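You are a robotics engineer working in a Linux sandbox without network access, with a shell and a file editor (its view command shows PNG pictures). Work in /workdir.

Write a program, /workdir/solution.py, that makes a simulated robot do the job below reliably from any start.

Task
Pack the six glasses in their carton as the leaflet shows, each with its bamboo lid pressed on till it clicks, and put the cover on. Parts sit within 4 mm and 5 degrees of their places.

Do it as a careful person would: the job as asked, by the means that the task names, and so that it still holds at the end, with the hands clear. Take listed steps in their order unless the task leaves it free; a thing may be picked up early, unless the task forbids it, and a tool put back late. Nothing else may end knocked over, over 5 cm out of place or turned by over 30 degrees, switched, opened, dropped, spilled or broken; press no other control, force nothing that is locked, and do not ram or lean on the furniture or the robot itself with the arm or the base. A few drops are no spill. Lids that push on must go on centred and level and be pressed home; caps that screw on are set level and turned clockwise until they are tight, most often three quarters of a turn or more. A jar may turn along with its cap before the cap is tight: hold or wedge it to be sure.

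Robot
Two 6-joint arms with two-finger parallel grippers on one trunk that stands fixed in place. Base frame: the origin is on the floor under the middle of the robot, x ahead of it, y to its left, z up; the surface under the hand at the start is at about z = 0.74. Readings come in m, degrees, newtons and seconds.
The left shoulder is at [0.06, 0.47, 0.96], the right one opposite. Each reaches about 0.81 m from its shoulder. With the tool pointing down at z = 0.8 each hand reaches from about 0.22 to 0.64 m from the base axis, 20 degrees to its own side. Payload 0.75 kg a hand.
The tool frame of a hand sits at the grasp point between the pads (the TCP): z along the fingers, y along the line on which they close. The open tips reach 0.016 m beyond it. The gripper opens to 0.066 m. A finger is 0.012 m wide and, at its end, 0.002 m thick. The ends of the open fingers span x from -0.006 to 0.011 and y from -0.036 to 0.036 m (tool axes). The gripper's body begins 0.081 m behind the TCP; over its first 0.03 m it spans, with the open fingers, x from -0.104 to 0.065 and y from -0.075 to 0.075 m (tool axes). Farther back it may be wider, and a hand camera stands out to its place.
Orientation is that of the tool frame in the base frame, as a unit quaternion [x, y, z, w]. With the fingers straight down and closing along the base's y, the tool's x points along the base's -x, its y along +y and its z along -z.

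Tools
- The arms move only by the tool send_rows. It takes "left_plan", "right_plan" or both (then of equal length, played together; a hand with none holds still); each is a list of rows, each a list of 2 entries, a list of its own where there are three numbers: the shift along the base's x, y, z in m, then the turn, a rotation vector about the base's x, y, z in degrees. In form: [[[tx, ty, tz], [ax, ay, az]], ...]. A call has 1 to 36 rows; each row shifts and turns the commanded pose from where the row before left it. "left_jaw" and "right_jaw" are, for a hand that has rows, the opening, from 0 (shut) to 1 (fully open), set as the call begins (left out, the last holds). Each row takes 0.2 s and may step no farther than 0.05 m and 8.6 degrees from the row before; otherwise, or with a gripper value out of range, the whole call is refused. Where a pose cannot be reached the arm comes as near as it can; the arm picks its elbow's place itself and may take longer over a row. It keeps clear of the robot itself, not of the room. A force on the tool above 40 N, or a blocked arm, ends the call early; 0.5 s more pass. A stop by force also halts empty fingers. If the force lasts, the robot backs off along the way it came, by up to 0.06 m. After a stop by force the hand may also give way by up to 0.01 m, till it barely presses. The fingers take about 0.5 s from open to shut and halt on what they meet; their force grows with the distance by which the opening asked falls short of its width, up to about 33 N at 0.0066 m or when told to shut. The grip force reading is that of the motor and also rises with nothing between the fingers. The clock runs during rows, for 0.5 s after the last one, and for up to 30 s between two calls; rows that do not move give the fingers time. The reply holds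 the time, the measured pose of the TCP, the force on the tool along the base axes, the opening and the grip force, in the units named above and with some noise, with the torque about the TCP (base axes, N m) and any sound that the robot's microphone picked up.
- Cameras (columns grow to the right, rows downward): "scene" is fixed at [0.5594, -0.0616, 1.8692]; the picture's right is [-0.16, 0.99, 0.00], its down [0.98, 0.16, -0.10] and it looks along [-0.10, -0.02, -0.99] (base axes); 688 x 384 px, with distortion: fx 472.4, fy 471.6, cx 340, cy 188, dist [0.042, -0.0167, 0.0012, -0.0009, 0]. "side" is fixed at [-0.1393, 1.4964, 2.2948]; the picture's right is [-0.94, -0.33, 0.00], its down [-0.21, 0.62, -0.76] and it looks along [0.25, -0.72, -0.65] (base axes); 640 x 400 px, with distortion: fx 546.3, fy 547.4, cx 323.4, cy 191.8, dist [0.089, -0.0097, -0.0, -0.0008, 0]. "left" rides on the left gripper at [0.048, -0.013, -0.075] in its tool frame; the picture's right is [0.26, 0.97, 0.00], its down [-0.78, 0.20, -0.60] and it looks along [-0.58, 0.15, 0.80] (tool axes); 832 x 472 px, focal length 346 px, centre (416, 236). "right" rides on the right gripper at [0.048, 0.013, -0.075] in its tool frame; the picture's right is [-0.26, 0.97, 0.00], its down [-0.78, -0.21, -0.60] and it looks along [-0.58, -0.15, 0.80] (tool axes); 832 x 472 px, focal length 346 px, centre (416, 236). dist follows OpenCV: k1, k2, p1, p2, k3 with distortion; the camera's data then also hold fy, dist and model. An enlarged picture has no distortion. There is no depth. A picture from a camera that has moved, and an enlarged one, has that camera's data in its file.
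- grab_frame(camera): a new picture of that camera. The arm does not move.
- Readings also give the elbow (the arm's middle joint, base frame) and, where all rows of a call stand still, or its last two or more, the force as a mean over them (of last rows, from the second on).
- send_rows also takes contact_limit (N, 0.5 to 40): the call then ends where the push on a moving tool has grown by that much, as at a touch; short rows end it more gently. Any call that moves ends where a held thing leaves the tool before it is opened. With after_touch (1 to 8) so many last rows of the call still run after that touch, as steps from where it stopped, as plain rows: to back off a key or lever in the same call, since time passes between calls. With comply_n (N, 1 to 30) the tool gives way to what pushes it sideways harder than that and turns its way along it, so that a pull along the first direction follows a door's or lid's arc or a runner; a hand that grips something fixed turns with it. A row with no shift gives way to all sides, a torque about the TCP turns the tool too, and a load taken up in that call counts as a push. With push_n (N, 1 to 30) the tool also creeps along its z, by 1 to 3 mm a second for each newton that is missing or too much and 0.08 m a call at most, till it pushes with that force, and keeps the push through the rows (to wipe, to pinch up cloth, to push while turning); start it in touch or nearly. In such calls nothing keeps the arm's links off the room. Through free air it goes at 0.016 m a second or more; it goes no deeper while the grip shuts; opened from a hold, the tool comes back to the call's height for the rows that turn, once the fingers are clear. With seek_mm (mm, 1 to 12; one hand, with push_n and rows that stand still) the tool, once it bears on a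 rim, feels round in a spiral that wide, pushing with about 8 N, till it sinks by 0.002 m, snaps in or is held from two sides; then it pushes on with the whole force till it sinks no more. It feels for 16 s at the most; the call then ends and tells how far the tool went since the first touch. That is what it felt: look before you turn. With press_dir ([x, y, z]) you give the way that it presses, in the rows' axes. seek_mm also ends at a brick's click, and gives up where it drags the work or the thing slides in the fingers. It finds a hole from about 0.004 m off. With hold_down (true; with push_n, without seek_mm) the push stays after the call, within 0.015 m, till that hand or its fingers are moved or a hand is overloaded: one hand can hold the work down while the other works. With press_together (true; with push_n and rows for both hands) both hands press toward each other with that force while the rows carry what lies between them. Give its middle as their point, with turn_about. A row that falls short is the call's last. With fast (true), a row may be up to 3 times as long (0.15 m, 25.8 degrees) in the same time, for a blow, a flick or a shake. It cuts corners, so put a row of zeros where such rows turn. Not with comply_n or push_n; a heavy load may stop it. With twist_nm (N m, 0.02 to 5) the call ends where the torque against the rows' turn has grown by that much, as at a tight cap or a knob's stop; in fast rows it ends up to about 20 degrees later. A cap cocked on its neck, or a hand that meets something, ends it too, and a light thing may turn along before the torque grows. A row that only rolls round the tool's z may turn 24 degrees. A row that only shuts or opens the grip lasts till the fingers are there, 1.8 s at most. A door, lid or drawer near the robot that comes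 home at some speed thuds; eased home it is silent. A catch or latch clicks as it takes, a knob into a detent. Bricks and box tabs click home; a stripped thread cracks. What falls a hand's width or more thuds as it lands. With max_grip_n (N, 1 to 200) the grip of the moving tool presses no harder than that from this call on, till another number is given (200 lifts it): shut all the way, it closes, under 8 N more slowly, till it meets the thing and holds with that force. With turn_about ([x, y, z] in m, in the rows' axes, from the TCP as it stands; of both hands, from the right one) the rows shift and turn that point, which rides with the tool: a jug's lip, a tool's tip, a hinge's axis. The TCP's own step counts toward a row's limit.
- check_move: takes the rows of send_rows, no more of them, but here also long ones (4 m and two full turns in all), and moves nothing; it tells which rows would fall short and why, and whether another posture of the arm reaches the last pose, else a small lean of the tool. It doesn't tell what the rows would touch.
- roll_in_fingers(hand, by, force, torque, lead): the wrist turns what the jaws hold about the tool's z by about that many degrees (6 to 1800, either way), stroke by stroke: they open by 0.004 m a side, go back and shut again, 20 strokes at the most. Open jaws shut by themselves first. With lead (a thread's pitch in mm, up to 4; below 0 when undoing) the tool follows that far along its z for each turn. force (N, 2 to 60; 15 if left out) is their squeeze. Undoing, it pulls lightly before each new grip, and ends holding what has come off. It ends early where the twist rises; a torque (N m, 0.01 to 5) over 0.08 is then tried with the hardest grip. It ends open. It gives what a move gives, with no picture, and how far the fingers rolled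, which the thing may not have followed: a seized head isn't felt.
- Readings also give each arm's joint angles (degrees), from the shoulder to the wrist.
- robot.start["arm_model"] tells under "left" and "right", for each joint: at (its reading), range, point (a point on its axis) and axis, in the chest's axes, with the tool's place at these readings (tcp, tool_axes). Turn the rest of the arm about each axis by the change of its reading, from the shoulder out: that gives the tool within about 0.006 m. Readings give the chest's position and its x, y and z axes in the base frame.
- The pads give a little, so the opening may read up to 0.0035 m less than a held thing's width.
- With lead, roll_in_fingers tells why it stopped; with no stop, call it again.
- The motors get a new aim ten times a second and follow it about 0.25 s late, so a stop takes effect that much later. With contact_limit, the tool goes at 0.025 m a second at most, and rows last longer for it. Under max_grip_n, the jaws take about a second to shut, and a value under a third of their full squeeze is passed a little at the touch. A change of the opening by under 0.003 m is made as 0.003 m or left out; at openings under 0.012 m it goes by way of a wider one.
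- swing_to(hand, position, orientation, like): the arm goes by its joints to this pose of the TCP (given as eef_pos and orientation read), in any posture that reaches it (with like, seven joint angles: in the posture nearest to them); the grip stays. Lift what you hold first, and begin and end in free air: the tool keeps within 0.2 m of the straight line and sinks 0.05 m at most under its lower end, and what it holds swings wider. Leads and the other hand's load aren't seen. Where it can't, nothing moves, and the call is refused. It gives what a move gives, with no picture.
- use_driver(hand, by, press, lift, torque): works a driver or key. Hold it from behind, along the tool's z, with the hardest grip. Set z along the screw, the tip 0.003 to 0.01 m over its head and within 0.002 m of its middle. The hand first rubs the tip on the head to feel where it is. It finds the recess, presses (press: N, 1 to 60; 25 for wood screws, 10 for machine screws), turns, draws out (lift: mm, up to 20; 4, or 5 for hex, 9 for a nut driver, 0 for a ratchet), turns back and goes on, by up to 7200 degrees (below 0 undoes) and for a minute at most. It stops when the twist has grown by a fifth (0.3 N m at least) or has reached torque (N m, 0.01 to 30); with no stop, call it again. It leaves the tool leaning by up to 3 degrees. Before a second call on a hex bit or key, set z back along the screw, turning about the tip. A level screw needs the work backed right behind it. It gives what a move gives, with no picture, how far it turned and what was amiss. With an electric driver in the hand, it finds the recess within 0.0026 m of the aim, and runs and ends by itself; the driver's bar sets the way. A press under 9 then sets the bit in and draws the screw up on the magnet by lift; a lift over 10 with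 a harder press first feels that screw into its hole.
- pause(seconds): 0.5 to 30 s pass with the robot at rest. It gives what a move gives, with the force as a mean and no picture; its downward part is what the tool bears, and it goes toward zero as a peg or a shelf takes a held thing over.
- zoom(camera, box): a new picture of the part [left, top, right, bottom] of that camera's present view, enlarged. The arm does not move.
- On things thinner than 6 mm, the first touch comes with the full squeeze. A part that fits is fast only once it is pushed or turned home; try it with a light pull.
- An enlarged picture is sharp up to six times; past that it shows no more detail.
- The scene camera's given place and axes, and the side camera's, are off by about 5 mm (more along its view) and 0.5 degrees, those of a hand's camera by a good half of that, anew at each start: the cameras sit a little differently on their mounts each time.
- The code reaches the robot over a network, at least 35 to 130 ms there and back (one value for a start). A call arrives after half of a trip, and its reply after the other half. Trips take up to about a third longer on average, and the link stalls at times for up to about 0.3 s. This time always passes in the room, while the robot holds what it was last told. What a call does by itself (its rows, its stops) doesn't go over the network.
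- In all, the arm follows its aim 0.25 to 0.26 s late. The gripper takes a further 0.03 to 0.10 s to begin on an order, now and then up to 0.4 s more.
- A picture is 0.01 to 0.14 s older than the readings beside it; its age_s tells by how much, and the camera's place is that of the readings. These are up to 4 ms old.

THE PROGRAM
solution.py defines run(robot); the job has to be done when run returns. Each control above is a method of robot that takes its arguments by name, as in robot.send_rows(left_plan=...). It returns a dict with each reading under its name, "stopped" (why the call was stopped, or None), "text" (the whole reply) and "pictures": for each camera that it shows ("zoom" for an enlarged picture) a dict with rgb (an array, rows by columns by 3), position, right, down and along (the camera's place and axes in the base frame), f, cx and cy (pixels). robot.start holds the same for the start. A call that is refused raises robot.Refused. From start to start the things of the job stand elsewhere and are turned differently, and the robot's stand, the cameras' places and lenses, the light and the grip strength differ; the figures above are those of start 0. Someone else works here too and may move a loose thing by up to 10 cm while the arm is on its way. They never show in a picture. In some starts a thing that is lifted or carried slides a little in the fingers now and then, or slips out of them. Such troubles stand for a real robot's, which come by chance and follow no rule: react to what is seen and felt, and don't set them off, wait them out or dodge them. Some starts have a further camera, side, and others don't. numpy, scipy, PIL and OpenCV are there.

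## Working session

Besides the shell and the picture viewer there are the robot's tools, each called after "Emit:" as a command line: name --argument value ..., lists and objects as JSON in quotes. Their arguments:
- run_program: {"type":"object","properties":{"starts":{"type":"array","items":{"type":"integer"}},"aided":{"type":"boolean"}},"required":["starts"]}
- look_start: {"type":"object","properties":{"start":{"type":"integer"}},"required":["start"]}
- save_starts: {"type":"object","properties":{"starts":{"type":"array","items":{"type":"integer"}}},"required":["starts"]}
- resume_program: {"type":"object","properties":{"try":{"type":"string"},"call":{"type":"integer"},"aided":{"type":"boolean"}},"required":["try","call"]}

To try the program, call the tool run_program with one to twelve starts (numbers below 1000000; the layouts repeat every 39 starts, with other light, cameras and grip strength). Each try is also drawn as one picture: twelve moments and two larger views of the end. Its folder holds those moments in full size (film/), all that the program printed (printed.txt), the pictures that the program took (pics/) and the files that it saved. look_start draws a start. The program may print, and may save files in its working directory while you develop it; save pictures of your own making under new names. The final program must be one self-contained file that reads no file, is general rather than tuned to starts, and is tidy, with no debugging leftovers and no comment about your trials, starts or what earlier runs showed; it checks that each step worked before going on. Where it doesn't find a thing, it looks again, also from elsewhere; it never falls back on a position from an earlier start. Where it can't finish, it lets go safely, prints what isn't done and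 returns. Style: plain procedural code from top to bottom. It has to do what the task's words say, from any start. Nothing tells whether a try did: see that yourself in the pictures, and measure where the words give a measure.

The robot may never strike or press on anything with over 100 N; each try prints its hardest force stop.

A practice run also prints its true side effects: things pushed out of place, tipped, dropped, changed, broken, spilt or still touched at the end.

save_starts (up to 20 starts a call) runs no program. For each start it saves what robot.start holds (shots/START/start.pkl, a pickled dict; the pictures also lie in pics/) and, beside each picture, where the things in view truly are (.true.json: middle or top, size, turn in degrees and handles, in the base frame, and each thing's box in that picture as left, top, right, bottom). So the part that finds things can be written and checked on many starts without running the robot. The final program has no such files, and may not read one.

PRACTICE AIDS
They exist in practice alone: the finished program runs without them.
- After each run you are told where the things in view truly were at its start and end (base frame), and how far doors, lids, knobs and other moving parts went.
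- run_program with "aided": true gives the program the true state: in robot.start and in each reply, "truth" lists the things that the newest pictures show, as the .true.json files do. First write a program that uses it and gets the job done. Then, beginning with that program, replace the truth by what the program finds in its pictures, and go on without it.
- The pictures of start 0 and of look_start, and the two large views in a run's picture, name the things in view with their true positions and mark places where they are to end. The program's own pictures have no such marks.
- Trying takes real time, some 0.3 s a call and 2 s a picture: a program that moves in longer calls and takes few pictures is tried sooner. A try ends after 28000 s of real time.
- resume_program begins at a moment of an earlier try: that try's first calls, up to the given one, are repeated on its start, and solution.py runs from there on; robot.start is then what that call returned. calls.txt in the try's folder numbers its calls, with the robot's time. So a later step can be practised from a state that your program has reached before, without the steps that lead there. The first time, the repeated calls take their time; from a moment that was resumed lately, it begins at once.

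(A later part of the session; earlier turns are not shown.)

```bash
cd /workdir && cat src/g_plan.py src/h_steps.py
```

```text
# ---------------------------------------------------------------- planning

JOINT_LOW = np.array([-170, -100, 22, -110, 12, -170])
JOINT_HIGH = np.array([170, 68, 170, 110, 122, 170])
BACK_OFF = 0.07                         # from this far back along the fingers a grip is approached
ALL_ROUND = range(-180, 180, 15)
LENGTHWISE = (0, 180)

# grips (point in mm, headings of the tool, width in mm); squeeze in N; heights in mm at which the thing
# meets a rim on its way down into its place
HANDLING = {
    "carton": dict(grips=[((x, 63, 64), LENGTHWISE, 30) for x in (-45, 0, 35)] + [((0, -78.75, 48), LENGTHWISE, 7.5)]
                   + [((x, 14, 48), (90, 270), 7.5) for x in (-96.75, 96.75)], squeeze=12, rims=()),
    "long divider": dict(grips=[((0, 0, 64), LENGTHWISE, 3)], squeeze=25, rims=(74, 51)),
    "short divider": dict(grips=[((x, 0, 65), LENGTHWISE, 3) for x in (-24, 24)], squeeze=25, rims=(80, 26)),
    "straw box": dict(grips=[((0, 0, 90), LENGTHWISE, 20)], squeeze=10, rims=(74,)),
    "brush tube": dict(grips=[((0, 0, 102), ALL_ROUND, 21)], squeeze=8, rims=(74,)),
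    "glass": dict(grips=[((0, 0, 93), ALL_ROUND, 56)], squeeze=20, rims=(75, 69)),
    "lid": dict(grips=[((0, 0, 15), ALL_ROUND, 55)], squeeze=16, rims=(9,)),
    "cover": dict(grips=[((0, 0, 96), LENGTHWISE, 16)], squeeze=25, rims=(70, 23)),
}


def ease(hand, tool):
    """Degrees left to the nearest joint limit or stretched posture."""
    joints = joints_for(hand, tool)
    return np.minimum(joints - JOINT_LOW, JOINT_HIGH - joints).min()


def backed(tool, distance=BACK_OFF):
    return tool @ pose(position=(0, 0, -distance))


def grip_pose(point, yaw, tilt):
    return tool_pose(point, yaw, tilt) @ pose(position=-PAD)


def held_by(hand):
    return next((name for name, thing in THINGS.items() if thing["parent"] == hand and thing["kind"] in KINDS), None)


def in_hand(name):
    return THINGS[name]["base"] @ offset(THINGS[name]["slot"])


def obstacles(ignore):
    """Bounding boxes and face planes, in the base frame, of all that could be in the way."""
    boxes, planes = [], []
    for frame, body in bodies(ignore):
        corners, normals = apply(frame, body["corners"]), body["planes"][:, :3] @ frame[:3, :3].T
        boxes.append([corners.min(0), corners.max(0)])
        planes.append(np.c_[normals, body["planes"][:, 3] - normals @ frame[:3, 3]])
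    return np.array(boxes), planes


def clearance(points, scene, enough=0.03):
    """How far the points are from the obstacles, up to enough; negative inside one."""
    boxes, planes = scene
    for index in np.flatnonzero(((boxes[:, 0] < points.max(0) + enough) & (boxes[:, 1] > points.min(0) - enough)).all(1)):
        near = points[((points > boxes[index, 0] - enough) & (points < boxes[index, 1] + enough)).all(1)]
        if len(near):
            enough = min(enough, (near @ planes[index][:, :3].T + planes[index][:, 3]).max(1).min())
    return enough


def lowest_way(hand, start, goal, points, scene, rise=0.0, drop=0.0):
    """Poses that go up by rise or more, across, and down to drop above the goal; None if there are none.

    The points ride with the tool and keep clear of the obstacles while it goes across.
    """
    for margin, step in ((0.02, 0.028), (0.008, 0.012)):
        for level in np.arange(min(start[2, 3] + rise, goal[2, 3] + drop), 1.2, 0.015):
            up, over = raised(start, max(rise, level - start[2, 3])), raised(goal, max(drop, level - goal[2, 3]))
            across = arc(hand, up, over, step)
            if (min(ease(hand, tool) for tool in [up] + across) > min(0, ease(hand, start)) - 4
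                    and all(clearance(apply(tool, points), scene, margin) >= margin for tool in [up] + across)):
                return (line(start, up, 0.018) * int(up[2, 3] > start[2, 3] + 0.001) + across
                        + line(over, raised(goal, drop), 0.018) * int(over[2, 3] > goal[2, 3] + drop + 0.001))
    return None


def plan_move(name, hands, targets, parent=None):
    """The best hand, grip and target for carrying a thing to one of the targets, or None.

    The targets are poses in the frame of parent, each with a bonus.
    """
    kind, frame = THINGS[name]["kind"], place(name)
    handling, shape = HANDLING[kind], THINGS[name]["shape"]
    drop = max(handling["rims"], default=0) * MM * bool(parent) + 0.025
    base = place(parent) if parent else np.eye(4)
    itself = obstacles(set(THINGS) - {name})
    options = []
    for hand in hands:
        scene = obstacles({name, *SIDE})

        @lru_cache(maxsize=None)
        def merit(key, opening, lift):
            tool = np.reshape(key, (4, 4))
            slack = min(ease(hand, tool), ease(hand, raised(tool, lift)) + 4, ease(hand, backed(tool))) / 20
            if slack <= 0:
                return slack
            space = (clearance(apply(tool, gripper_shape(opening)["points"]), scene, 0.012) - MM) / 0.008
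            return min(slack, space, 1) * (1 + 0.1 * min(slack, 2) + 0.1 * space)

        for point, yaws, width in handling["grips"]:
            wide, narrow = min(width + 16, 66), min(width + 6, 66)
            for tilt in (0, 10, 20, 30, 40, 50, 60):
                grips = [grip_pose(np.array(point) * MM, yaw, tilt) for yaw in yaws]
                for grip in grips:
                    taking = merit(tuple((frame @ grip).round(5).flat), wide, 0.04)
                    if taking <= 0 or clearance(apply(frame @ grip, gripper_shape(wide)["points"]), itself, 0.003) < 0.003:
                        continue
                    for target, bonus in targets:
                        leaving = merit(tuple((base @ target @ grip).round(5).flat), narrow, drop)
                        if leaving > 0:
                            score = min(taking, leaving) + 0.2 * (taking + leaving) - (tilt / 55) ** 2 + bonus
                            options.append((score, dict(hand=hand, grip=grip, target=target, parent=parent, tilt=tilt,
                                                        width=width * MM, wide=wide * MM, narrow=narrow * MM, drop=drop)))
    scene = obstacles({name, *SIDE})
    for score, plan in sorted(options, key=lambda option: -option[0])[:12]:
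        points = np.vstack([gripper_shape(plan["width"] / MM)["points"], apply(inverse(plan["grip"]), shape["points"])])
        if lowest_way(plan["hand"], frame @ plan["grip"], base @ plan["target"] @ plan["grip"], points, scene, 0.035, drop):
            trace("plan", name, plan["hand"], "tilt", plan["tilt"], "score %.2f" % score,  # DEV
                  "yaw %.0f" % (heading((frame @ plan["grip"])[:3, 1]) - 90),  # DEV
                  "to %.0f" % (heading((base @ plan["target"] @ plan["grip"])[:3, 1]) - 90))  # DEV
            return plan
    return None


def alike(kind, target, bonus=0.0):
    """The poses in which a thing of this kind looks as it does at the target."""
    return [(target @ pose(about_z(angle)), bonus) for angle in np.arange(0, 360, KINDS[kind]["period"] or 15)]


def view_pose(hand, point, yaw, tilt, distance):
    """The tool pose in which the hand's camera sees the point at this distance between the open fingers."""
    seen = THINGS[hand + " camera"]["base"][:3, 3] + distance * np.array([-0.44, 0, 0.9])
    return tool_pose(point, yaw, tilt) @ pose(position=-seen * [1, 0, 1])


def best_view(hand, point, yaw, tilt, distance):
    """The free and reachable view of the point that is most like the one asked for."""
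    scene = obstacles({hand})
    changes = [(a, b, c) for a in range(-4, 5) for b in range(-2, 4) for c in range(4)]
    for a, b, c in sorted(changes, key=np.linalg.norm):
        tool = view_pose(hand, point, yaw + 15 * a, tilt + 10 * b, distance + 0.04 * c)
        if ease(hand, tool) > 5 and clearance(apply(tool, gripper_shape(66)["points"]), scene, 0.05) >= 0.05:
            return tool
    raise Unfinished("no free place from which to look")


def packing_place():
    """Where both hands reach into the carton: between the trays at their near ends, the pockets to the right."""
    trays = sorted(names_of("tray"), key=lambda tray: place(tray)[1, 3])
    inner = []
    for tray, side in zip(trays, (1, -1)):
        corners = footprint(tray)[:, 0] * MM
        inner.append(corners[np.argmax(corners @ [-1, side])])
    ahead = np.mean([(heading(place(tray)[:3, 0]) + 45) % 90 - 45 for tray in trays])
    middle = pose(about_z(ahead + 180), [*np.mean(inner, 0), TABLE_Z]) @ pose(position=(-0.095, 0, 0))
    leeway = max(0, np.linalg.norm(inner[0] - inner[1]) / 2 - 0.105)
    return middle @ pose(position=(0, np.clip(middle[1, 3] - 0.01, -leeway, leeway), 0))


def free_spots(name):
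    """The best few places, on a tray or the table, for setting a thing aside within easy reach."""
    frame, packing = place(name), footprint("carton", packing_place())
    radius = np.linalg.norm(THINGS[name]["shape"]["corners"][:, :2], axis=1).max()
    trays = [footprint(tray) for tray in names_of("tray")]
    others = [footprint(other) for other, thing in THINGS.items()
              if thing["kind"] in KINDS and thing["kind"] != "tray" and thing["known"] and other != name]
    sides, spots = np.vstack(trays)[:, 0, 1] * MM, []
    for x in np.arange(0.26, 0.7, 0.015):
        for y in np.arange(sides.min() + radius, sides.max() - radius, 0.015):
            space = min(*(abs(depth_in(tray, (x, y))) for tray in trays), -depth_in(packing, (x, y)) - 0.03,
                        *(-depth_in(other, (x, y)) for other in others)) - radius
            stretch = min(np.hypot(*(shoulder(hand)[:2] - (x, y))) for hand in SIDE)
            way = np.hypot(*(frame[:2, 3] - (x, y)))
            if space > 0.012 and way > 0.05:
                spots.append((min(space, 0.035) - 0.02 * way - 0.15 * abs(stretch - 0.42), (x, y)))
    chosen = []
    for _, spot in sorted(spots, reverse=True):
        if len(chosen) < 10 and all(np.hypot(*np.subtract(spot, other)) > 0.03 for other in chosen):
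            chosen.append(spot)
    return [standing(name, pose(frame[:3, :3], (*spot, 0))) for spot in chosen]


# ---------------------------------------------------------------- looking

def snap(hand, names):
    """A picture from a hand's camera, enlarged where the named things fill only a part of it."""
    lens, camera = STATE["lens"][hand], place(hand + " camera")
    size = np.array(lens["rgb"].shape[1::-1])
    corners = np.vstack([apply(place(name), THINGS[name]["shape"]["corners"]) for name in names])
    pixels = np.clip(project(lens, camera, corners), 0, size)
    sharpest = np.linalg.norm(corners.mean(0) - camera[:3, 3]) / lens["f"] / (0.35 * MM)
    scale = min(sharpest, *(size / (np.ptp(pixels, axis=0) + 40)))
    if scale > 1.25:
        first = np.clip((pixels.min(0) + pixels.max(0) - size / scale) / 2, 0, size - size / scale)
        picture = zoomed(hand, [*first, *(first + size / scale)])
    else:
        picture = dict(STATE["robot"].grab_frame(camera=hand)["pictures"][hand], camera=hand + " camera")
    note("picture", picture)  # DEV
    return picture


def look(hands, names):
    """Fits the named things to new pictures from these hands. Returns the names of those that they confirm."""
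    pictures = [snap(hand, names) for hand in hands]
    shares = [follow(name, pictures) for name in names]
    trace(" look", *hands, *["%s:%s" % (n, "-" if s is None else "%.2f" % s) for n, s in zip(names, shares)])  # DEV
    return [name for name, share in zip(names, shares) if share and share >= 0.55]


def go(hand, goal, rise=0.0, drop=0.0):
    """Takes a hand, with what it holds, round all obstacles to drop above the goal."""
    load = held_by(hand)
    points = THINGS[hand]["shape"]["points"]
    if load:
        points = np.vstack([points, apply(in_hand(load), THINGS[load]["shape"]["points"])])
    poses = lowest_way(hand, place(hand), goal, points, obstacles({hand, load}), rise, drop)
    if poses is None:
        raise Unfinished(f"the {hand} hand has no free way")
    move(hand, poses)


def park(hand):
    rest = tool_pose([0.22, 0.72 * SIDE[hand], 1.08])
    if apart(place(hand), rest)[0] > 0.05:
        go(hand, rest)


def watch(hand):
    """Sets a hand's camera to look at the carton from the side of its own shoulder."""
    point = apply(place("carton"), (0, 0, 0.1))
    view = best_view(hand, point, heading(point - shoulder(hand)), 25, 0.35)
    if apart(view, place(hand))[0] > 0.03:
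        set_jaw(hand, 0.066)
        go(hand, view)


def missing():
    return [name for kind in KINDS for name in names_of(kind) if not THINGS[name]["known"] and kind != "leaflet"]


def find_missing():
    """Searches with the fixed cameras, the arms out of their way, and then with the hands' cameras."""
    low, high = (0.2, -0.7), (0.85, 0.62)
    for hand in SIDE:
        if held_by(hand) is None:
            park(hand)
    for camera in ("scene", "side"):
        if missing() and camera in STATE["lens"]:
            search(wide_picture(camera, low, high), low, high)
    for x, y in ((0.4, 0.35), (0.4, 0.05), (0.62, 0.3), (0.4, 0.35)):
        for hand in SIDE:
            if missing():
                point = np.array([x, y * SIDE[hand], 0.8])
                go(hand, best_view(hand, point, heading(point - shoulder(hand)), 0, 0.35))
                picture = dict(STATE["robot"].grab_frame(camera=hand)["pictures"][hand], camera=hand + " camera")
                search(picture, point[:2] - 0.2, point[:2] + 0.2)
                park(hand)
    if missing():
        raise Unfinished("cannot find: " + ", ".join(missing()))


def calibrate(hand):
    """Looks at the carton and its neighbours from several sides, which shows how the arm's readings are off."""
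    for swing, tilt, distance in ((0, 10, 0.33), (40, 30, 0.27), (-40, 30, 0.27), (0, 0, 0.22)):
        point = apply(place("carton"), (0, 0, 0.06))
        go(hand, best_view(hand, point, heading(point - shoulder(hand)) + swing, tilt, distance))
        picture = dict(STATE["robot"].grab_frame(camera=hand)["pictures"][hand], camera=hand + " camera")
        note("picture", picture)  # DEV
        shares = [fit(name, [picture]) for name in (hand, "carton", "cover", "long divider", *names_of("lid"))]
        trace("calibrate", hand, *["-" if s is None else "%.2f" % s for s in shares])  # DEV


# ---------------------------------------------------------------- taking and putting

def feet_error(name, target):
    """How far the foot of a thing is off its target pose: sideways and in height, at its worst corners."""
    corners = THINGS[name]["shape"]["corners"]
    feet = corners[corners[:, 2] < 2.5 * MM]
    error = apply(place(name), feet) - apply(target, feet)
    return np.linalg.norm(error[:, :2], axis=1).max(), error[:, 2].max()


def take(name, plan):
    """Grips a thing, looking at it on the way in."""
    hand, grip, expected = plan["hand"], plan["grip"], place(name)
    set_jaw(hand, 0.066)
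    go(hand, backed(expected @ grip))
    for distance in (0.036, 0):
        if not look([hand], [name]) or apart(place(name), expected)[0] > 0.015:
            raise Mishap(f"the {name} is not where it was")
        if abs(STATE["reply"][hand + "_width"] - plan["wide"]) > 0.004 and distance == 0:
            set_jaw(hand, plan["wide"])
        for _ in range(4):
            glide(hand, backed(place(name) @ grip, distance))
            error = (inverse(backed(place(name) @ grip, distance)) @ place(hand))[:3, 3]
            if np.abs(error / (1.5, 1.2, 1.8)).max() < MM:
                break
    trace(" at grip", ((inverse(place(name) @ grip) @ place(hand))[:3, 3] / MM).round(1))  # DEV
    snap(hand, [name])  # DEV
    width = set_jaw(hand, 0, HANDLING[THINGS[name]["kind"]]["squeeze"])
    trace(" width %.1f" % (width / MM), STATE["reply"][hand + "_grip_force"])  # DEV
    if not -4 * MM < width - plan["width"] < 2.5 * MM:
        let_go(hand, plan["wide"])
        raise Mishap(f"the {name} is not in the fingers")
    slip = inverse(place(hand)) @ place(name) @ grip
    reset(name, pose(turn(turn_vector(slip[:3, :3]) * [0, 1, 0]), slip[:3, 3] * [1, 0, 1]) @ inverse(grip), hand, 1)


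def let_go(hand, opening):
    play(hand, [STATE["joints"][hand] + STATE["lead"][hand][:, 0]])
    set_jaw(hand, opening)
    glide(hand, backed(place(hand), 0.06))


def target_of(plan, height=0.0):
    """The pose at this height over the place to which a plan leads, moved aside by the plan's present aim."""
    base = place(plan["parent"]) if plan["parent"] else np.eye(4)
    return raised(base @ pose(position=(*plan["aim"], 0)) @ plan["target"], height)


def tool_for(name, plan, height):
    """The tool pose that holds the thing at this height over its target."""
    return target_of(plan, height) @ inverse(in_hand(name))


def lineage(name):
    """The things in which a thing sits, outermost first, and the thing itself."""
    return lineage(THINGS[name]["parent"]) + [name] if name else []


def inspect(name, plan):
    """Looks at a held thing and, with both hands' cameras, at what it goes into."""
    hand = plan["hand"]
    doubt(name, 0.2)
    seen = look(SIDE if plan["parent"] else [hand], lineage(plan["parent"]) + [name])
    trace("  off %.1f height %.1f lean %.1f" % (*np.array(feet_error(name, target_of(plan))) / MM, lean(place(name))),  # DEV
          "Fz", resistance(hand), "slip", (apply(in_hand(name) @ plan["grip"], PAD) - PAD) / MM,  # DEV
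          np.degrees(turn_vector((in_hand(name) @ plan["grip"])[:3, :3])))  # DEV
    return seen


def line_up(name, plan, height, tries):
    """Brings a held thing right over its target, at this height."""
    for _ in range(tries):
        glide(plan["hand"], tool_for(name, plan, height), 0.005)
        if feet_error(name, target_of(plan))[0] < MM:
            inspect(name, plan)
            if feet_error(name, target_of(plan))[0] < 1.2 * MM:
                return


def lower(name, plan, berth):
    """Lowers a held thing in short steps past every rim, the first of them with a berth to one side.

    Where it is held up, it is lifted off, lined up again and tried a little to the side.
    """
    hand, stops = plan["hand"], [(rim + 4) * MM for rim in HANDLING[THINGS[name]["kind"]]["rims"]]
    sidesteps = [(0, 0), (0, 0), (1, 1), (-1, -1), (1, -1), (-1, 1), (2, 0), (-2, 0), (0, 2), (0, -2)]
    level, stalls = stops[0], 0
    for _ in range(60):
        plan["aim"] = (np.array(sidesteps[0]) * 1.2 + np.array(berth) * (level >= stops[0])) * MM
        if level in stops:
            line_up(name, plan, level, 6 if level == stops[0] else 3)
        height = feet_error(name, target_of(plan))[1]
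        if height < 7 * MM:
            plan["aim"] = np.zeros(2)
            return
        passing = any(abs(height - stop) < 5 * MM for stop in stops) or level in stops
        level = max(height - (9 if passing or stalls else 14) * MM, 3 * MM, *(stop for stop in stops if stop < min(level, height - 2 * MM)))
        glide(hand, tool_for(name, plan, level), 0.004)
        if passing:
            inspect(name, plan)
        reached = feet_error(name, target_of(plan))[1]
        stalls = stalls + 1 + (resistance(hand) > 3) if reached - level > max(3.5 * MM, 0.5 * (height - level)) else 0
        if stalls: trace("  stall", stalls, "%.1f to %.1f reached %.1f" % (height / MM, level / MM, reached / MM), resistance(hand))  # DEV
        if stalls >= 2:
            sidesteps.pop(0)
            if not sidesteps:
                break
            level, stalls = min([stop for stop in stops if stop > reached + MM], default=stops[0]), 0
            glide(hand, raised(place(hand), max(level - reached, 0) + 2 * MM), 0.005)
            doubt(name, 1)
            inspect(name, plan)
        elif stalls:
            level = reached
    raise Unfinished(f"the {name} does not go in")


def put(name, plan, berth):
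    """Carries a held thing to its target, sets it down and lets go."""
    hand, parent = plan["hand"], plan["parent"]
    glide(hand, raised(place(hand), 0.035))
    look([hand], [name])
    go(hand, tool_for(name, plan, 0), drop=plan["drop"])
    inspect(name, plan)
    if parent:
        lower(name, plan, berth)
    else:
        glide(hand, tool_for(name, plan, 5 * MM))
    for force in (1.5, 4, 8) if parent else (1.5,):
        glide(hand, tool_for(name, plan, 0), 0.004, push=force, point=place(name)[:3, 3])
        trace("  push", force, np.array(feet_error(name, target_of(plan))) / MM, resistance(hand))  # DEV
        if feet_error(name, target_of(plan))[1] < 2.5 * MM:
            break
    inspect(name, plan)
    if parent:
        reset(name, inverse(place(parent)) @ place(name), parent, 1.5)
    else:
        reset(name, standing(name, place(name)), None, 2)
    let_go(hand, plan["narrow"])
    set_jaw(hand, 0.066)
    look(SIDE if parent else [hand], lineage(name))
    trace("placed", name, "off %.1f height %.1f lean %.1f" % (*np.array(feet_error(name, target_of(plan))) / MM, lean(place(name))))  # DEV


def press_home(lid, plan):
    """Presses on the middle of a lid with the fingertips, harder each time. Returns whether it has clicked."""
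    hand, clicks = plan["hand"], STATE["clicks"]
    rotation, top = (target_of(plan) @ plan["grip"])[:3, :3], apply(place(lid), (0, 0, KINDS["lid"]["top"] * MM))
    touch = pose(rotation, top - rotation @ np.array([8 if plan["tilt"] else 3, 0, 15.5]) * MM)
    set_jaw(hand, 0.02)
    glide(hand, raised(touch, 0.012))
    glide(hand, raised(touch, 0.005))
    for force in (13, 21, 28, 34):
        glide(hand, touch, 0.004, push=force, point=top)
        trace("  press", force, ((inverse(touch) @ place(hand))[:3, 3] / MM).round(1), STATE["reply"][hand + "_contact_force"])  # DEV
        snap(OTHER[hand], [lid])  # DEV
        if STATE["clicks"] > clicks:
            break
    glide(hand, raised(touch, 0.04))
    return STATE["clicks"] > clicks


def carry(name, plan, berth=(0, 0)):
    """Makes a planned move. If the thing is not found or is lost, searches for it and returns False."""
    hand = plan["hand"]
    plan["aim"] = np.zeros(2)
    if plan["parent"]:
        watch(OTHER[hand])
    else:
        park(OTHER[hand])
    try:
        take(name, plan)
        put(name, plan, berth)
        return True
    except Mishap as mishap:
        trace("MISHAP", mishap, STATE["reply"][hand + "_width"])  # DEV
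        if held_by(hand) and "left the tool" not in str(mishap):
            raise Unfinished(str(mishap))
    if held_by(hand):
        THINGS[name].update(parent=None, known=False)
        set_jaw(hand, 0.066)
        glide(hand, backed(place(hand), 0.04))
    THINGS[name].update(parent=None, known=False)
    find_missing()
    return False


# ---------------------------------------------------------------- the job

def set_aside(name):
    for _ in range(3):
        targets = [option for rank, spot in enumerate(free_spots(name))
                   for option in alike(THINGS[name]["kind"], spot, -0.04 * rank)[::2]]
        plan = plan_move(name, SIDE, targets)
        if plan is None:
            break
        if carry(name, plan):
            return
    raise Unfinished(f"the {name} cannot be moved")


def bring_carton():
    """Clears the packing place and moves the carton there, in several goes where one grip will not do."""
    for _ in range(8):
        goal, now = packing_place(), place("carton")
        distance, angle = apart(now, goal)
        if distance < 0.012 and angle < 8:
            return
        for name in names_of("glass") + names_of("lid"):
            if depth_in(footprint("carton", goal), place(name)[:2, 3]) > -0.06:
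                set_aside(name)
        scene, targets = obstacles({"carton", "room", *SIDE}), []
        for share in (0, 0.5):
            for spin in range(-180, 180, 45):
                target = pose(about_z(spin) @ goal[:3, :3], goal[:3, 3] + share * (now[:3, 3] - goal[:3, 3]))
                gain = (distance - apart(target, goal)[0]) / 0.05 + (angle - abs(spin)) / 45
                if clearance(apply(target, THINGS["carton"]["shape"]["points"]), scene, 0.008) >= 0.008 and gain > 0:
                    targets.append((target, gain + 2 * (share == spin == 0)))
        plan = plan_move("carton", SIDE, targets)
        if plan is None:
            break
        carry("carton", plan)
    raise Unfinished("the carton cannot be brought within reach of both hands")


def pack(kind, target, parent="carton", berth=(0, 0)):
    """Puts one of the loose things of a kind at the target pose in the frame of parent, and returns its name."""
    for _ in range(5):
        loose = [name for name in names_of(kind) if THINGS[name]["parent"] is None]
        for name in sorted(loose, key=lambda name: place(name)[0, 3]):
            hands = sorted(SIDE, key=lambda hand: np.linalg.norm(place(name)[:3, 3] - shoulder(hand)))
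            plan = plan_move(name, hands, alike(kind, target), parent)
            if plan:
                break
        if plan is None:
            set_aside(name)
        elif carry(name, plan, berth):
            if kind == "lid" and not press_home(name, plan):
                trace("NO CLICK")  # DEV
            return name
    raise Unfinished(f"the {kind} is not in its place")


def in_carton(x, y, z=4, yaw=0):
    return pose(about_z(yaw), np.array([x, y, z]) * MM)


CELLS = [(-63, 18), (0, 18), (0, -45), (-63, -45), (63, 18), (63, -45)]
```

```bash
cd /workdir && ls runs/018_start7 && wc -l runs/018_start*/trace.txt && grep -v " look " runs/018_start7/trace.txt | cut -c1-170 | sed -n 1,260p
```

```text
calls.txt
ck_calibrate.pkl
ck_carton.pkl
ck_cover.pkl
ck_glass0.pkl
ck_glass1.pkl
ck_glass2.pkl
ck_glass3.pkl
ck_glass4.pkl
ck_glass5.pkl
ck_lid0.pkl
ck_lid1.pkl
ck_lid2.pkl
ck_lid3.pkl
ck_lid4.pkl
ck_lid5.pkl
ck_long.pkl
ck_park.pkl
ck_short0.pkl
ck_short1.pkl
ck_straw.pkl
ck_survey.pkl
ck_tube.pkl
film
film.png
log.pkl
pics
printed.txt
solution.py
trace.txt
  276 runs/018_start0/trace.txt
  283 runs/018_start28/trace.txt
  431 runs/018_start7/trace.txt
  990 total
   0     0 ===== survey
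  14    13 tray 0.58+0.80 0.55+0.83
  14    13 leaflet 0.80+0.62 0.80+0.62 0.80+0.33
  14    13 carton 0.64+0.95 0.50+0.56 0.43+0.58
  14    13 cover 0.89+1.00 0.65+0.75 0.52+0.60
  14    13 long divider 0.86+0.87 0.75+0.00 0.74+0.00
  14    13 short divider 0.86+0.93 0.88+0.87 0.81+0.25 0.85+0.00
  14    13 straw box 0.63+0.91 0.63+0.46 0.61+0.39
  14    13 brush tube 0.91+0.82 0.55+0.32 0.61+0.25
  14    13 glass 0.90+1.00 0.89+1.00 0.87+1.00 0.86+0.99 0.85+0.98 0.82+0.99 0.38+0.60 0.35+0.35
  14    13 lid 0.84+0.95 0.81+0.94 0.84+0.90 0.82+0.92 0.81+0.92 0.82+0.90 0.48+0.00 0.43+0.00
  14    13 ===== calibrate
  16    34 calibrate left 0.87 0.81 0.97 0.94 1.00 - - - - -
  18    38 calibrate left 0.97 0.80 0.97 0.81 0.77 - 0.91 - - 0.76
  20    43 calibrate left 0.89 0.88 0.79 0.69 - - - - - -
  22    47 calibrate left 0.86 0.96 0.96 - - - - - - -
  25    59 calibrate right 0.98 0.92 0.85 0.99 - - - - - -
  27    63 calibrate right 0.96 0.93 0.94 - - 0.84 0.97 0.82 0.85 0.85
  29    68 calibrate right 0.98 0.80 0.89 0.92 0.79 - - - - 0.77
  31    72 calibrate right 0.98 0.95 0.86 - - - - - - -
  32    78 ===== carton
  32    78 plan carton right tilt 0 score 6.80 yaw -193 to -270
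  39    93  at grip [ 0.3  0.1 -0.9]
  41    95  width 6.9 22.5
  45   102   off 1.9 height 24.5 lean 0.1 Fz -1.7 slip [-0.03  0.05  0.33] [-0.17  0.41  0.05]
  47   106   push 1.5 [1.5  0.96] 0.2
  48   106   off 1.3 height 1.5 lean 0.2 Fz 0.2 slip [-0.02  0.04  0.22] [-0.05  0.67  0.07]
  53   112 placed carton off 1.0 height 0.1 lean 0.0
  53   112 ===== long
  53   112 plan long divider right tilt 20 score 1.59 yaw -90 to 0
  64   136  at grip [ 0.4  0.7 -1.3]
  66   137  width 1.7 33.4
  71   145   off 2.7 height 95.6 lean 0.5 Fz -1.0 slip [-0.2  -0.    1.97] [ 0.1  -0.24  0.02]
  74   148   off 0.7 height 78.7 lean 0.2 Fz 0.8 slip [-0.17 -0.    2.06] [ 0.05 -0.21  0.04]
  77   150   off 0.9 height 70.1 lean 0.2 Fz -0.2 slip [-0.1  -0.02  2.23] [-0.01 -0.25  0.06]
  81   155   off 0.2 height 45.0 lean 0.2 Fz 0.2 slip [-0.13 -0.03  2.21] [-0.01 -0.32  0.08]
  85   164   push 1.5 [0.54 0.47] 1.8
  87   164   off 0.8 height 0.3 lean 0.1 Fz 1.8 slip [-0.22 -0.04  2.52] [-0.08 -0.23  0.09]
  93   170 placed long divider off 0.7 height 0.4 lean 0.2
  93   170 ===== short0
  93   170 plan short divider 1 right tilt 10 score 1.70 yaw -90 to -270
 102   186  at grip [-0.1  0.9  1.1]
 104   187  width 2.0 31.6
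 110   199    shifted short divider 1 4 0.88 > 0.00 [  0. 521. 196. 521.]
 110   199   off 6.0 height 101.4 lean 3.4 Fz 0.1 slip [ 0.63 -0.01  0.5 ] [-0.07  2.79  0.04]
 115   205   off 0.6 height 83.8 lean 0.1 Fz -0.2 slip [ 0.61 -0.03  0.47] [-0.08  2.8   0.06]
 118   207   off 0.4 height 76.7 lean 0.0 Fz -0.8 slip [ 0.56 -0.05  0.43] [-0.07  2.7   0.08]
 126   219   off 0.9 height 28.9 lean 0.2 Fz -2.2 slip [ 0.54 -0.06  0.47] [-0.11  2.73  0.08]
 129   221   off 0.8 height 20.8 lean 0.1 Fz -0.3 slip [ 0.51 -0.07  0.57] [-0.12  2.71  0.11]
 131   225   push 1.5 [0.48 0.48] 0.7
 133   225   off 0.5 height 0.4 lean 0.1 Fz 0.7 slip [ 0.5  -0.08  0.62] [-0.1   2.74  0.12]
 139   232 placed short divider 1 off 0.7 height 0.5 lean 0.4
 139   232 ===== short1
 139   232 plan short divider 2 right tilt 10 score 1.75 yaw -91 to -270
 149   250  at grip [-0.6  0.3  0.3]
 151   252  width 2.0 29.2
 157   264   off 2.9 height 100.7 lean 0.9 Fz 0.3 slip [ 1.02 -0.03 -0.06] [-0.01 -0.24  0.06]
 160   266   off 0.9 height 82.9 lean 0.3 Fz 0.6 slip [ 1.02 -0.05  0.06] [-0.05 -0.22  0.06]
 163   268   off 0.4 height 73.7 lean 0.2 Fz 0.3 slip [ 1.02 -0.05  0.17] [-0.07 -0.14  0.07]
 169   277   off 1.2 height 22.1 lean 0.1 Fz -0.7 slip [ 1.04 -0.05  0.11] [-0.07 -0.13  0.07]
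 172   283   push 1.5 [1.06 0.49] 0.3
 174   283   off 0.7 height 0.4 lean 0.0 Fz 0.3 slip [ 0.98 -0.05  0.13] [-0.08 -0.18  0.08]
 180   289 placed short divider 2 off 0.6 height 0.6 lean 0.1
 180   289 ===== straw
 180   289 plan straw box right tilt 0 score 1.77 yaw -1 to -180
 187   301  at grip [-1.5 -0.9  0.8]
 189   303  width 19.1 9.1
 191   305    shifted straw box 4 0.57 > 0.39 [ 41. 104.  55. 108.]
 195   316    shifted straw box 4 0.67 > 0.51 [187. 398. 242. 404.]
 195   316   off 7.5 height 100.7 lean 3.3 Fz -2.5 slip [ 2.7  -0.64 -1.86] [ 1.49 -0.15 -0.05]
 198   318    shifted straw box 14 0.65 > 0.54 [178. 370. 204. 335.]
 198   318   off 7.4 height 77.6 lean 2.7 Fz -0.8 slip [-3.39 -1.26 -0.92] [ 4.29 -0.11 -0.36]
 201   321    shifted straw box 4 0.65 > 0.52 [180. 368. 228. 391.]
 201   321   off 9.0 height 79.4 lean 3.3 Fz 0.3 slip [ 3.9  -0.85 -0.81] [ 0.97  0.04 -0.32]
 207   327    shifted straw box 4 0.73 > 0.54 [175. 371. 228. 338.]
 207   327   off 7.1 height 77.5 lean 2.3 Fz -1.1 slip [-1.75 -1.25 -0.48] [ 3.41  0.14 -0.35]
 210   329   off 3.6 height 72.7 lean 0.3 Fz 0.2 slip [-1.64 -1.28 -0.93] [ 3.3   0.11 -0.18]
 216   342   push 1.5 [ 2.14 -0.77] 0.1
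 218   342    shifted carton 4 0.81 > 0.08 [ 31. 352. 218. 335.]
 218   342    shifted straw box 4 0.71 > 0.00 [  0. 225. 169. 248.]
 218   342   off 3.5 height 1.2 lean 3.4 Fz 0.1 slip [ 2.42 -0.21 -2.56] [-0.09 -0.2  -0.36]
 224   349 placed straw box off 4.8 height 0.1 lean 1.3
 224   349 ===== tube
 224   349 plan brush tube right tilt 0 score 1.85 yaw 15 to -180
 231   363  at grip [-0.9 -0.6 -1.1]
 233   365  width 20.1 8.8
 239   378   off 5.1 height 96.4 lean 0.7 Fz -1.1 slip [1.25 0.06 1.76] [ 0.39 -0.35 -0.  ]
 242   380   off 0.6 height 76.7 lean 0.1 Fz -0.2 slip [1.15 0.05 1.86] [ 0.49 -0.47 -0.  ]
 245   382   off 1.1 height 67.9 lean 0.0 Fz 0.1 slip [1.1  0.05 1.89] [ 0.53 -0.6  -0.01]
 251   395   push 1.5 [0.64 0.63] 1.5
 253   395   off 0.7 height 0.6 lean 0.4 Fz 1.5 slip [1.1  0.04 1.81] [ 0.7  -0.63 -0.02]
 259   401 placed brush tube off 2.3 height 2.9 lean 1.4
 259   401 ===== glass0
 259   401 plan glass 6 left tilt 20 score 0.99 yaw -90 to -60
 267   418  at grip [ 0.2 -0.6  0.8]
 269   420  width 55.4 19.9
 271   422    shifted glass 6 4 0.86 > 0.31 [ 85. 194. 150. 186.]
 274   428   off 2.7 height 106.2 lean 0.5 Fz -0.6 slip [ 6.78 -0.04 13.74] [ 0.56  0.35 -0.07]
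 280   436   off 1.0 height 78.8 lean 0.1 Fz -2.2 slip [ 6.83 -0.09 13.52] [ 0.43  0.29 -0.18]
 283   438   off 0.6 height 70.2 lean 0.4 Fz -1.5 slip [ 6.85 -0.11 13.54] [ 0.37  0.26 -0.25]
 286   439   off 0.7 height 69.5 lean 0.4 Fz -1.0 slip [ 6.95 -0.12 13.6 ] [ 0.35  0.31 -0.32]
 289   442   off 0.9 height 61.2 lean 0.2 Fz -1.8 slip [ 6.96 -0.13 13.45] [ 0.29  0.33 -0.42]
 294   453   push 1.5 [0.63 0.53] -0.4
 296   453   off 0.6 height 0.8 lean 0.3 Fz -0.4 slip [ 7.02 -0.12 13.78] [ 0.12  0.43 -0.47]
 302   459 placed glass 6 off 1.7 height 0.7 lean 0.3
 302   459 ===== glass1
 302   459 plan glass 3 left tilt 20 score 0.91 yaw -105 to -45
 308   470  at grip [ 0.5 -0.4  1.7]
 310   471  width 54.8 19.1
 315   479   off 4.1 height 99.7 lean 1.1 Fz -2.4 slip [ 0.36  0.1  -2.37] [-0.47 -0.05 -0.01]
 319   483   off 1.2 height 77.8 lean 0.3 Fz -1.4 slip [ 0.42  0.09 -2.5 ] [-0.59  0.11 -0.01]
 322   485   off 0.7 height 78.4 lean 0.2 Fz -0.7 slip [ 0.49  0.08 -2.4 ] [-0.62  0.13 -0.01]
 325   487   off 1.7 height 76.4 lean 0.1 Fz -2.0 slip [ 0.46  0.08 -2.55] [-0.61  0.11 -0.02]
 330   492   off 0.9 height 71.0 lean 0.4 Fz -2.3 slip [ 0.52  0.06 -2.54] [-0.68  0.22 -0.02]
 333   494   off 1.0 height 61.8 lean 0.1 Fz -0.9 slip [ 0.48  0.04 -2.76] [-0.69  0.28 -0.02]
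 338   506   push 1.5 [1.41 1.05] -0.8
 340   506   off 1.6 height 0.9 lean 0.5 Fz -0.8 slip [ 0.61  0.04 -2.54] [-0.48  0.46 -0.03]
 346   511 placed glass 3 off 2.6 height 0.9 lean 0.5
 346   511 ===== glass2
 346   511 plan glass 2 left tilt 0 score 1.26 yaw -165 to -60
 353   526  at grip [-0.1  0.5  0. ]
 355   527  width 55.4 20.5
 360   536   off 2.8 height 99.7 lean 0.4 Fz -1.8 slip [ 0.28  0.04 -0.19] [ 0.42  0.13 -0.01]
 363   539   off 0.8 height 76.9 lean 0.1 Fz -0.7 slip [ 0.4   0.05 -0.39] [ 0.43 -0.07 -0.02]
 366   540   off 1.5 height 72.1 lean 0.3 Fz -0.8 slip [ 0.47  0.06 -0.42] [ 0.45 -0.1  -0.03]
 369   542   off 0.5 height 72.3 lean 0.1 Fz -1.3 slip [ 0.54  0.07 -0.4 ] [ 0.47 -0.14 -0.04]
 372   544   off 0.9 height 62.5 lean 0.2 Fz -0.9 slip [ 0.56  0.07 -0.51] [ 0.47 -0.11 -0.05]
 377   556   push 1.5 [0.84 0.25] -1.2
 379   556   off 0.8 height 0.6 lean 0.3 Fz -1.2 slip [ 0.61  0.07 -0.75] [ 0.39  0.07 -0.05]
 385   562 placed glass 2 off 0.4 height 0.5 lean 0.4
 385   562 ===== glass3
 385   562 plan glass 5 left tilt 0 score 1.25 yaw -240 to 45
 393   578  at grip [ 0.5 -1.   0.4]
 395   579  width 55.4 20.2
 400   588   off 2.0 height 99.5 lean 0.3 Fz -1.5 slip [-1.01  0.12 -0.46] [-0.21  0.14 -0.01]
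 406   595   off 0.2 height 79.2 lean 0.1 Fz -2.2 slip [-0.94  0.16 -0.52] [-0.17  0.2  -0.01]
 409   597   off 0.2 height 74.4 lean 0.1 Fz -1.3 slip [-0.86  0.16 -0.75] [-0.13  0.26 -0.02]
 413   600   off 0.3 height 74.9 lean 0.2 Fz -1.7 slip [-0.86  0.16 -0.72] [-0.1   0.26 -0.03]
 416   603   off 0.4 height 66.8 lean 0.1 Fz -1.2 slip [-0.86  0.16 -0.89] [-0.06  0.22 -0.03]
 422   616   push 1.5 [ 1.43 -0.26] -0.7
 424   616   off 1.4 height 0.2 lean 0.4 Fz -0.7 slip [-0.77  0.15 -1.17] [-0.19  0.3  -0.04]
 430   622 placed glass 5 off 1.7 height 0.2 lean 0.3
 430   622 ===== glass4
 430   622 plan glass 4 left tilt 20 score 0.89 yaw -30 to -45
 436   633  at grip [-0.3  0.   0.3]
 438   634  width 55.4 19.4
 443   642   off 1.4 height 101.5 lean 0.4 Fz -1.4 slip [ 0.48  0.09 -0.53] [-0.09 -0.23 -0.03]
 447   646   off 0.4 height 79.5 lean 0.3 Fz -1.6 slip [ 0.5   0.1  -0.61] [-0.14 -0.31 -0.05]
 450   648   off 0.6 height 71.1 lean 0.3 Fz -1.0 slip [ 0.53  0.13 -0.53] [-0.18 -0.34 -0.08]
 454   652   off 0.4 height 74.3 lean 0.2 Fz -1.6 slip [ 0.56  0.13 -0.79] [-0.16 -0.43 -0.11]
 457   654   off 0.4 height 64.5 lean 0.2 Fz -2.8 slip [ 0.62  0.15 -0.64] [-0.12 -0.35 -0.13]
 463   666   push 1.5 [0.64 0.63] -0.5
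 465   666   off 1.4 height 1.0 lean 0.2 Fz -0.5 slip [ 0.59  0.13 -0.67] [ 0.03 -0.2  -0.14]
 471   672 placed glass 4 off 2.3 height 0.9 lean 0.2
 471   672 ===== glass5
 471   672 plan glass 1 left tilt 20 score 1.09 yaw -15 to -45
 474   678    shifted glass 1 4 0.82 > 0.23 [ 85. 194. 157. 196.]
 478   685  at grip [-0.1  0.1 -0.1]
 480   686  width 55.4 19.5
 486   700   off 2.4 height 102.4 lean 0.5 Fz -1.9 slip [-0.43  0.07 -0.37] [ 0.13 -0.57 -0.02]
 490   704   off 0.6 height 79.1 lean 0.2 Fz -2.2 slip [-0.42  0.08 -0.72] [ 0.08 -0.73 -0.02]
 493   706   off 0.7 height 71.5 lean 0.3 Fz -2.5 slip [-0.4   0.1  -0.87] [ 0.07 -0.78 -0.03]
 497   709   off 0.7 height 73.4 lean 0.2 Fz -1.5 slip [-0.44  0.09 -1.05] [ 0.04 -0.79 -0.04]
 500   712   off 0.6 height 63.3 lean 0.3 Fz -1.8 slip [-0.39  0.1  -1.1 ] [ 0.05 -0.79 -0.04]
 505   722   push 1.5 [0.6 0.8] -0.2
 507   722   off 0.9 height 1.1 lean 0.5 Fz -0.2 slip [-0.23  0.08 -0.97] [ 0.03 -0.47 -0.04]
 513   728 placed glass 1 off 1.4 height 1.0 lean 0.4
 513   728 ===== lid0
 513   728 plan lid 5 left tilt 10 score 0.69 yaw -150 to -45
 520   741  at grip [-0.2  0.2 -0.6]
 522   743  width 52.1 15.3
 527   752   off 3.2 height 33.8 lean 1.2 Fz -0.4 slip [-0.54  0.19  1.23] [ 0.34  0.02 -0.01]
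 531   756   off 0.4 height 9.7 lean 0.5 Fz 0.2 slip [-0.35  0.11  1.14] [ 0.12 -0.13 -0.01]
 534   758   off 1.2 height 2.3 lean 0.8 Fz -0.7 slip [-0.22  0.06  1.08] [ 0.06 -0.2  -0.  ]
 535   760   push 1.5 [ 0.11 -0.36] 2.1
 537   760   off 0.1 height -0.1 lean 0.6 Fz 2.1 slip [-0.12  0.03  0.94] [ 0.03 -0.35 -0.  ]
 543   766 placed lid 5 off 0.5 height 0.7 lean 1.2
 547   772 SOUND send_rows snap
 547   775   press 13 [1.3 0.8 0.7] [-3.4, 3.7, 14.8]
 549   777 ===== lid1
 549   777 plan lid 4 left tilt 0 score 0.75 yaw -45 to -210
 555   788  at grip [-0.3  0.8 -0.2]
 557   789  width 54.1 15.8
 563   801   off 1.3 height 35.9 lean 0.7 Fz -0.9 slip [0.22 0.04 1.06] [ 0.6  -0.04  0.01]
 567   805   off 0.3 height 9.8 lean 0.4 Fz 1.1 slip [0.28 0.06 1.15] [ 0.61 -0.08  0.01]
 570   807   off 0.3 height 1.7 lean 0.3 Fz -0.2 slip [0.27 0.05 1.16] [ 0.59 -0.02  0.01]
 571   810   push 1.5 [0.94 0.24] 3.6
 573   810   off 1.0 height 0.5 lean 0.3 Fz 3.6 slip [0.45 0.04 0.92] [ 0.85 -0.21  0.01]
 579   816 placed lid 4 off 0.8 height 1.4 lean 1.2
 583   821 SOUND send_rows snap
 583   824   press 13 [ 0.4 -0.2  1. ] [-1.8, 1.1, 14.4]
 585   826 ===== lid2
 585   826 plan lid 3 left tilt 0 score 0.81 yaw -45 to 60
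 593   842  at grip [-0.4 -0.5 -1.8]
 595   844  width 53.5 15.0
 600   853   off 1.0 height 34.4 lean 1.5 Fz -0.4 slip [-0.05 -0.02  2.99] [ 0.85 -0.64  0.  ]
 603   856   off 0.2 height 13.0 lean 0.7 Fz -0.2 slip [ 0.02 -0.04  2.89] [ 0.78 -0.61  0.  ]
 606   858   off 1.0 height 4.5 lean 0.3 Fz -0.8 slip [ 0.09 -0.03  2.88] [ 0.66 -0.73  0.  ]
 607   861   push 1.5 [ 0.56 -0.43] 1.4
 609   861   off 0.7 height 0.3 lean 0.8 Fz 1.4 slip [ 0.01 -0.03  2.32] [ 0.6  -1.28 -0.  ]
 615   866 placed lid 3 off 0.6 height 1.8 lean 1.6
 619   872 SOUND send_rows snap
 619   875   press 13 [-0.9 -0.   0.8] [-0.1, 1.0, 12.5]
 621   878 ===== lid3
 621   878 plan lid 2 left tilt 0 score 0.78 yaw -75 to -150
 631   896  at grip [-0.5  1.4 -0.4]
 633   897  width 52.1 15.0
 638   906   off 0.7 height 31.8 lean 0.7 Fz -0.1 slip [-0.43 -0.05  0.79] [ 0.17 -0.15  0.01]
 641   908   off 0.9 height 13.1 lean 0.5 Fz -0.7 slip [-0.36 -0.05  0.64] [0.15 0.11 0.  ]
 644   911   off 0.5 height 1.2 lean 0.5 Fz 0.1 slip [-0.3  -0.06  0.51] [0.08 0.3  0.  ]
 645   913   push 1.5 [0.13 0.95] 4.1
 647   913   off 0.1 height 1.1 lean 0.7 Fz 4.1 slip [-0.34 -0.07  0.54] [-0.01  0.46  0.  ]
 653   919 placed lid 2 off 0.5 height 1.6 lean 1.5
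 657   927   press 13 [0.4 0.9 0.3] [1.5, -1.9, 18.6]
 659   927 SOUND send_rows snap
 659   930   press 21 [0.2 0.3 1.4] [1.3, -1.9, 28.4]
 661   932 ===== lid4
 661   932 plan lid 6 left tilt 0 score 0.80 yaw -105 to 30
 668   943  at grip [ 0.2 -1.1 -0.1]
 670   945  width 52.8 15.3
 671   946 STOPPED left stopped in row 8 (left hand): the held thing left the tool; the commanded pose is now the measured one
 671   946 MISHAP stopped in row 8 (left hand): the held thing left the tool; the commanded pose is now the measured one 0.0399
 686   961 lid 0.84+0.91 0.85+0.00 0.47+0.00
 686   961 plan lid 6 left tilt 0 score 0.80 yaw -75 to 45
 694   980  at grip [-0.1  0.7  1. ]
 696   981  width 52.1 15.4
 701   991   off 1.8 height 34.4 lean 1.2 Fz -1.3 slip [-0.23  0.02  0.26] [-0.07 -0.4   0.01]
 704   994   off 0.8 height 11.6 lean 0.3 Fz -0.3 slip [-0.14 -0.01  0.13] [-0.14 -0.45  0.  ]
 707   996   off 1.2 height 3.6 lean 0.3 Fz -0.6 slip [-0.12 -0.06  0.19] [-0.15 -0.54  0.  ]
 708   999   push 1.5 [0.28 0.65] 1.9
 710   999   off 0.4 height 1.0 lean 0.4 Fz 1.9 slip [ 0.03 -0.08 -0.14] [-0.05 -0.97  0.  ]
 716  1004 placed lid 6 off 0.6 height 1.5 lean 1.1
 720  1010 SOUND send_rows snap
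 720  1013   press 13 [-0.6 -0.9  1.5] [0.8, -0.9, 14.2]
 722  1015 ===== lid5
 722  1015 plan lid 1 left tilt 0 score 0.83 yaw -120 to -150
 729  1031  at grip [ 0.3  0.8 -1.8]
 731  1032  width 53.5 16.0
 736  1039   off 2.3 height 35.4 lean 0.8 Fz -0.3 slip [-0.17 -0.11  2.55] [ 0.76 -0.87 -0.  ]
 740  1043   off 1.1 height 12.7 lean 0.4 Fz -0.3 slip [-0.1  -0.11  2.43] [ 0.81 -0.85 -0.01]
 743  1046   off 0.9 height 3.0 lean 0.7 Fz -0.7 slip [-0.08 -0.12  2.4 ] [ 0.87 -0.56 -0.01]
 744  1048   push 1.5 [ 0.73 -0.43] 1.2
 746  1048   off 0.5 height -0.0 lean 0.7 Fz 1.2 slip [-0.11 -0.12  2.01] [ 1.2  -0.43 -0.01]
 752  1054 placed lid 1 off 0.3 height 1.0 lean 1.8
 756  1062   press 13 [ 0.  -0.3  0.5] [-1.6, 1.9, 12.5]
 758  1062 SOUND send_rows snap
 758  1065   press 21 [0.5 0.1 1.3] [0.3, -0.7, 23.3]
 760  1068 ===== cover
 760  1068 plan cover right tilt 10 score 1.72 yaw 89 to -0
 770  1086  at grip [-1.   1.  -1.7]
 772  1087  width 15.2 22.2
 777  1096   off 7.7 height 94.0 lean 0.6 Fz -2.9 slip [ 1.19 -0.    1.63] [-0.02  0.04 -0.13]
 783  1102   off 1.0 height 74.5 lean 0.3 Fz 0.8 slip [ 1.37 -0.06  1.57] [-0.03 -0.02 -0.12]
 786  1105   off 1.2 height 62.7 lean 0.3 Fz 0.0 slip [ 1.5  -0.09  1.53] [-0.02 -0.01 -0.1 ]
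 791  1112   off 0.9 height 18.4 lean 0.1 Fz -0.2 slip [ 1.49 -0.12  1.5 ] [ 0.1  -0.01 -0.09]
 793  1116   push 1.5 [1.65 0.07] -1.6
 795  1116   off 1.1 height 0.4 lean 0.2 Fz -1.6 slip [ 1.57 -0.11  1.36] [ 0.24 -0.18 -0.07]
 801  1122 placed cover off 1.1 height 0.6 lean 0.3
 801  1122 ===== park
```

```bash
cd /workdir && sed -n '/===== glass5/,$p' runs/018_start0/trace.txt | cut -c1-170 | head -70; echo; sed -n '/===== glass5/,$p' runs/018_start28/trace.txt | cut -c1-170 | head -40
```

```text
 484   656 ===== glass5
 484   656 plan glass 1 left tilt 50 score -0.45 yaw -30 to -45
 487   662  look left glass 1:0.61
 489   665  look left glass 1:0.40
 489   665 MISHAP the glass 1 is not where it was 0.0657
 500   677 glass 0.91+1.00 0.67+0.00 0.56+0.00
 500   677 plan glass 1 left tilt 50 score -0.45 yaw -30 to -45
 505   692  look left glass 1:0.50
 505   692 MISHAP the glass 1 is not where it was 0.0657
 516   704 glass 0.91+1.00 0.67+0.00 0.55+0.00
 516   704 plan glass 1 left tilt 50 score -0.45 yaw -30 to -45
 521   718  look left glass 1:0.37
 521   718 MISHAP the glass 1 is not where it was 0.0657
 532   730 glass 0.91+1.00 0.68+0.00 0.55+0.00
 532   730 plan glass 1 left tilt 50 score -0.45 yaw -30 to -45
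 537   744  look left glass 1:0.40
 537   744 MISHAP the glass 1 is not where it was 0.0657
 548   757 glass 0.90+1.00 0.68+0.00 0.56+0.00
 548   757 plan glass 1 left tilt 50 score -0.45 yaw -30 to -45
 553   771  look left glass 1:0.44
 553   771 MISHAP the glass 1 is not where it was 0.0657
 564   783 glass 0.89+1.00 0.68+0.00 0.56+0.00
 564   783 UNFINISHED the glass is not in its place

 509   746 ===== glass5
 509   746 plan glass 1 left tilt 30 score 0.46 yaw -15 to -31
 512   752  look left glass 1:0.88
 515   756  look left glass 1:0.85
 519   763  at grip [-0.  -0.3  0.5]
 521   765  width 55.1 19.6
 522   768 STOPPED left stopped in row 8 (left hand): the held thing left the tool; the commanded pose is now the measured one
 522   768 MISHAP stopped in row 8 (left hand): the held thing left the tool; the commanded pose is now the measured one 0.0
 539   785 glass 0.91+1.00 0.68+0.00 0.66+0.00
 539   785 plan glass 1 left tilt 30 score 0.45 yaw -15 to -31
 544   800  look left glass 1:0.81
 548   805  look left glass 1:0.82
 549   808  at grip [-0.2  0.6 -1.1]
 551   809  width 55.4 19.7
 553   812  look left glass 1:0.78
 553   812 UNFINISHED the left hand has no free way
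```

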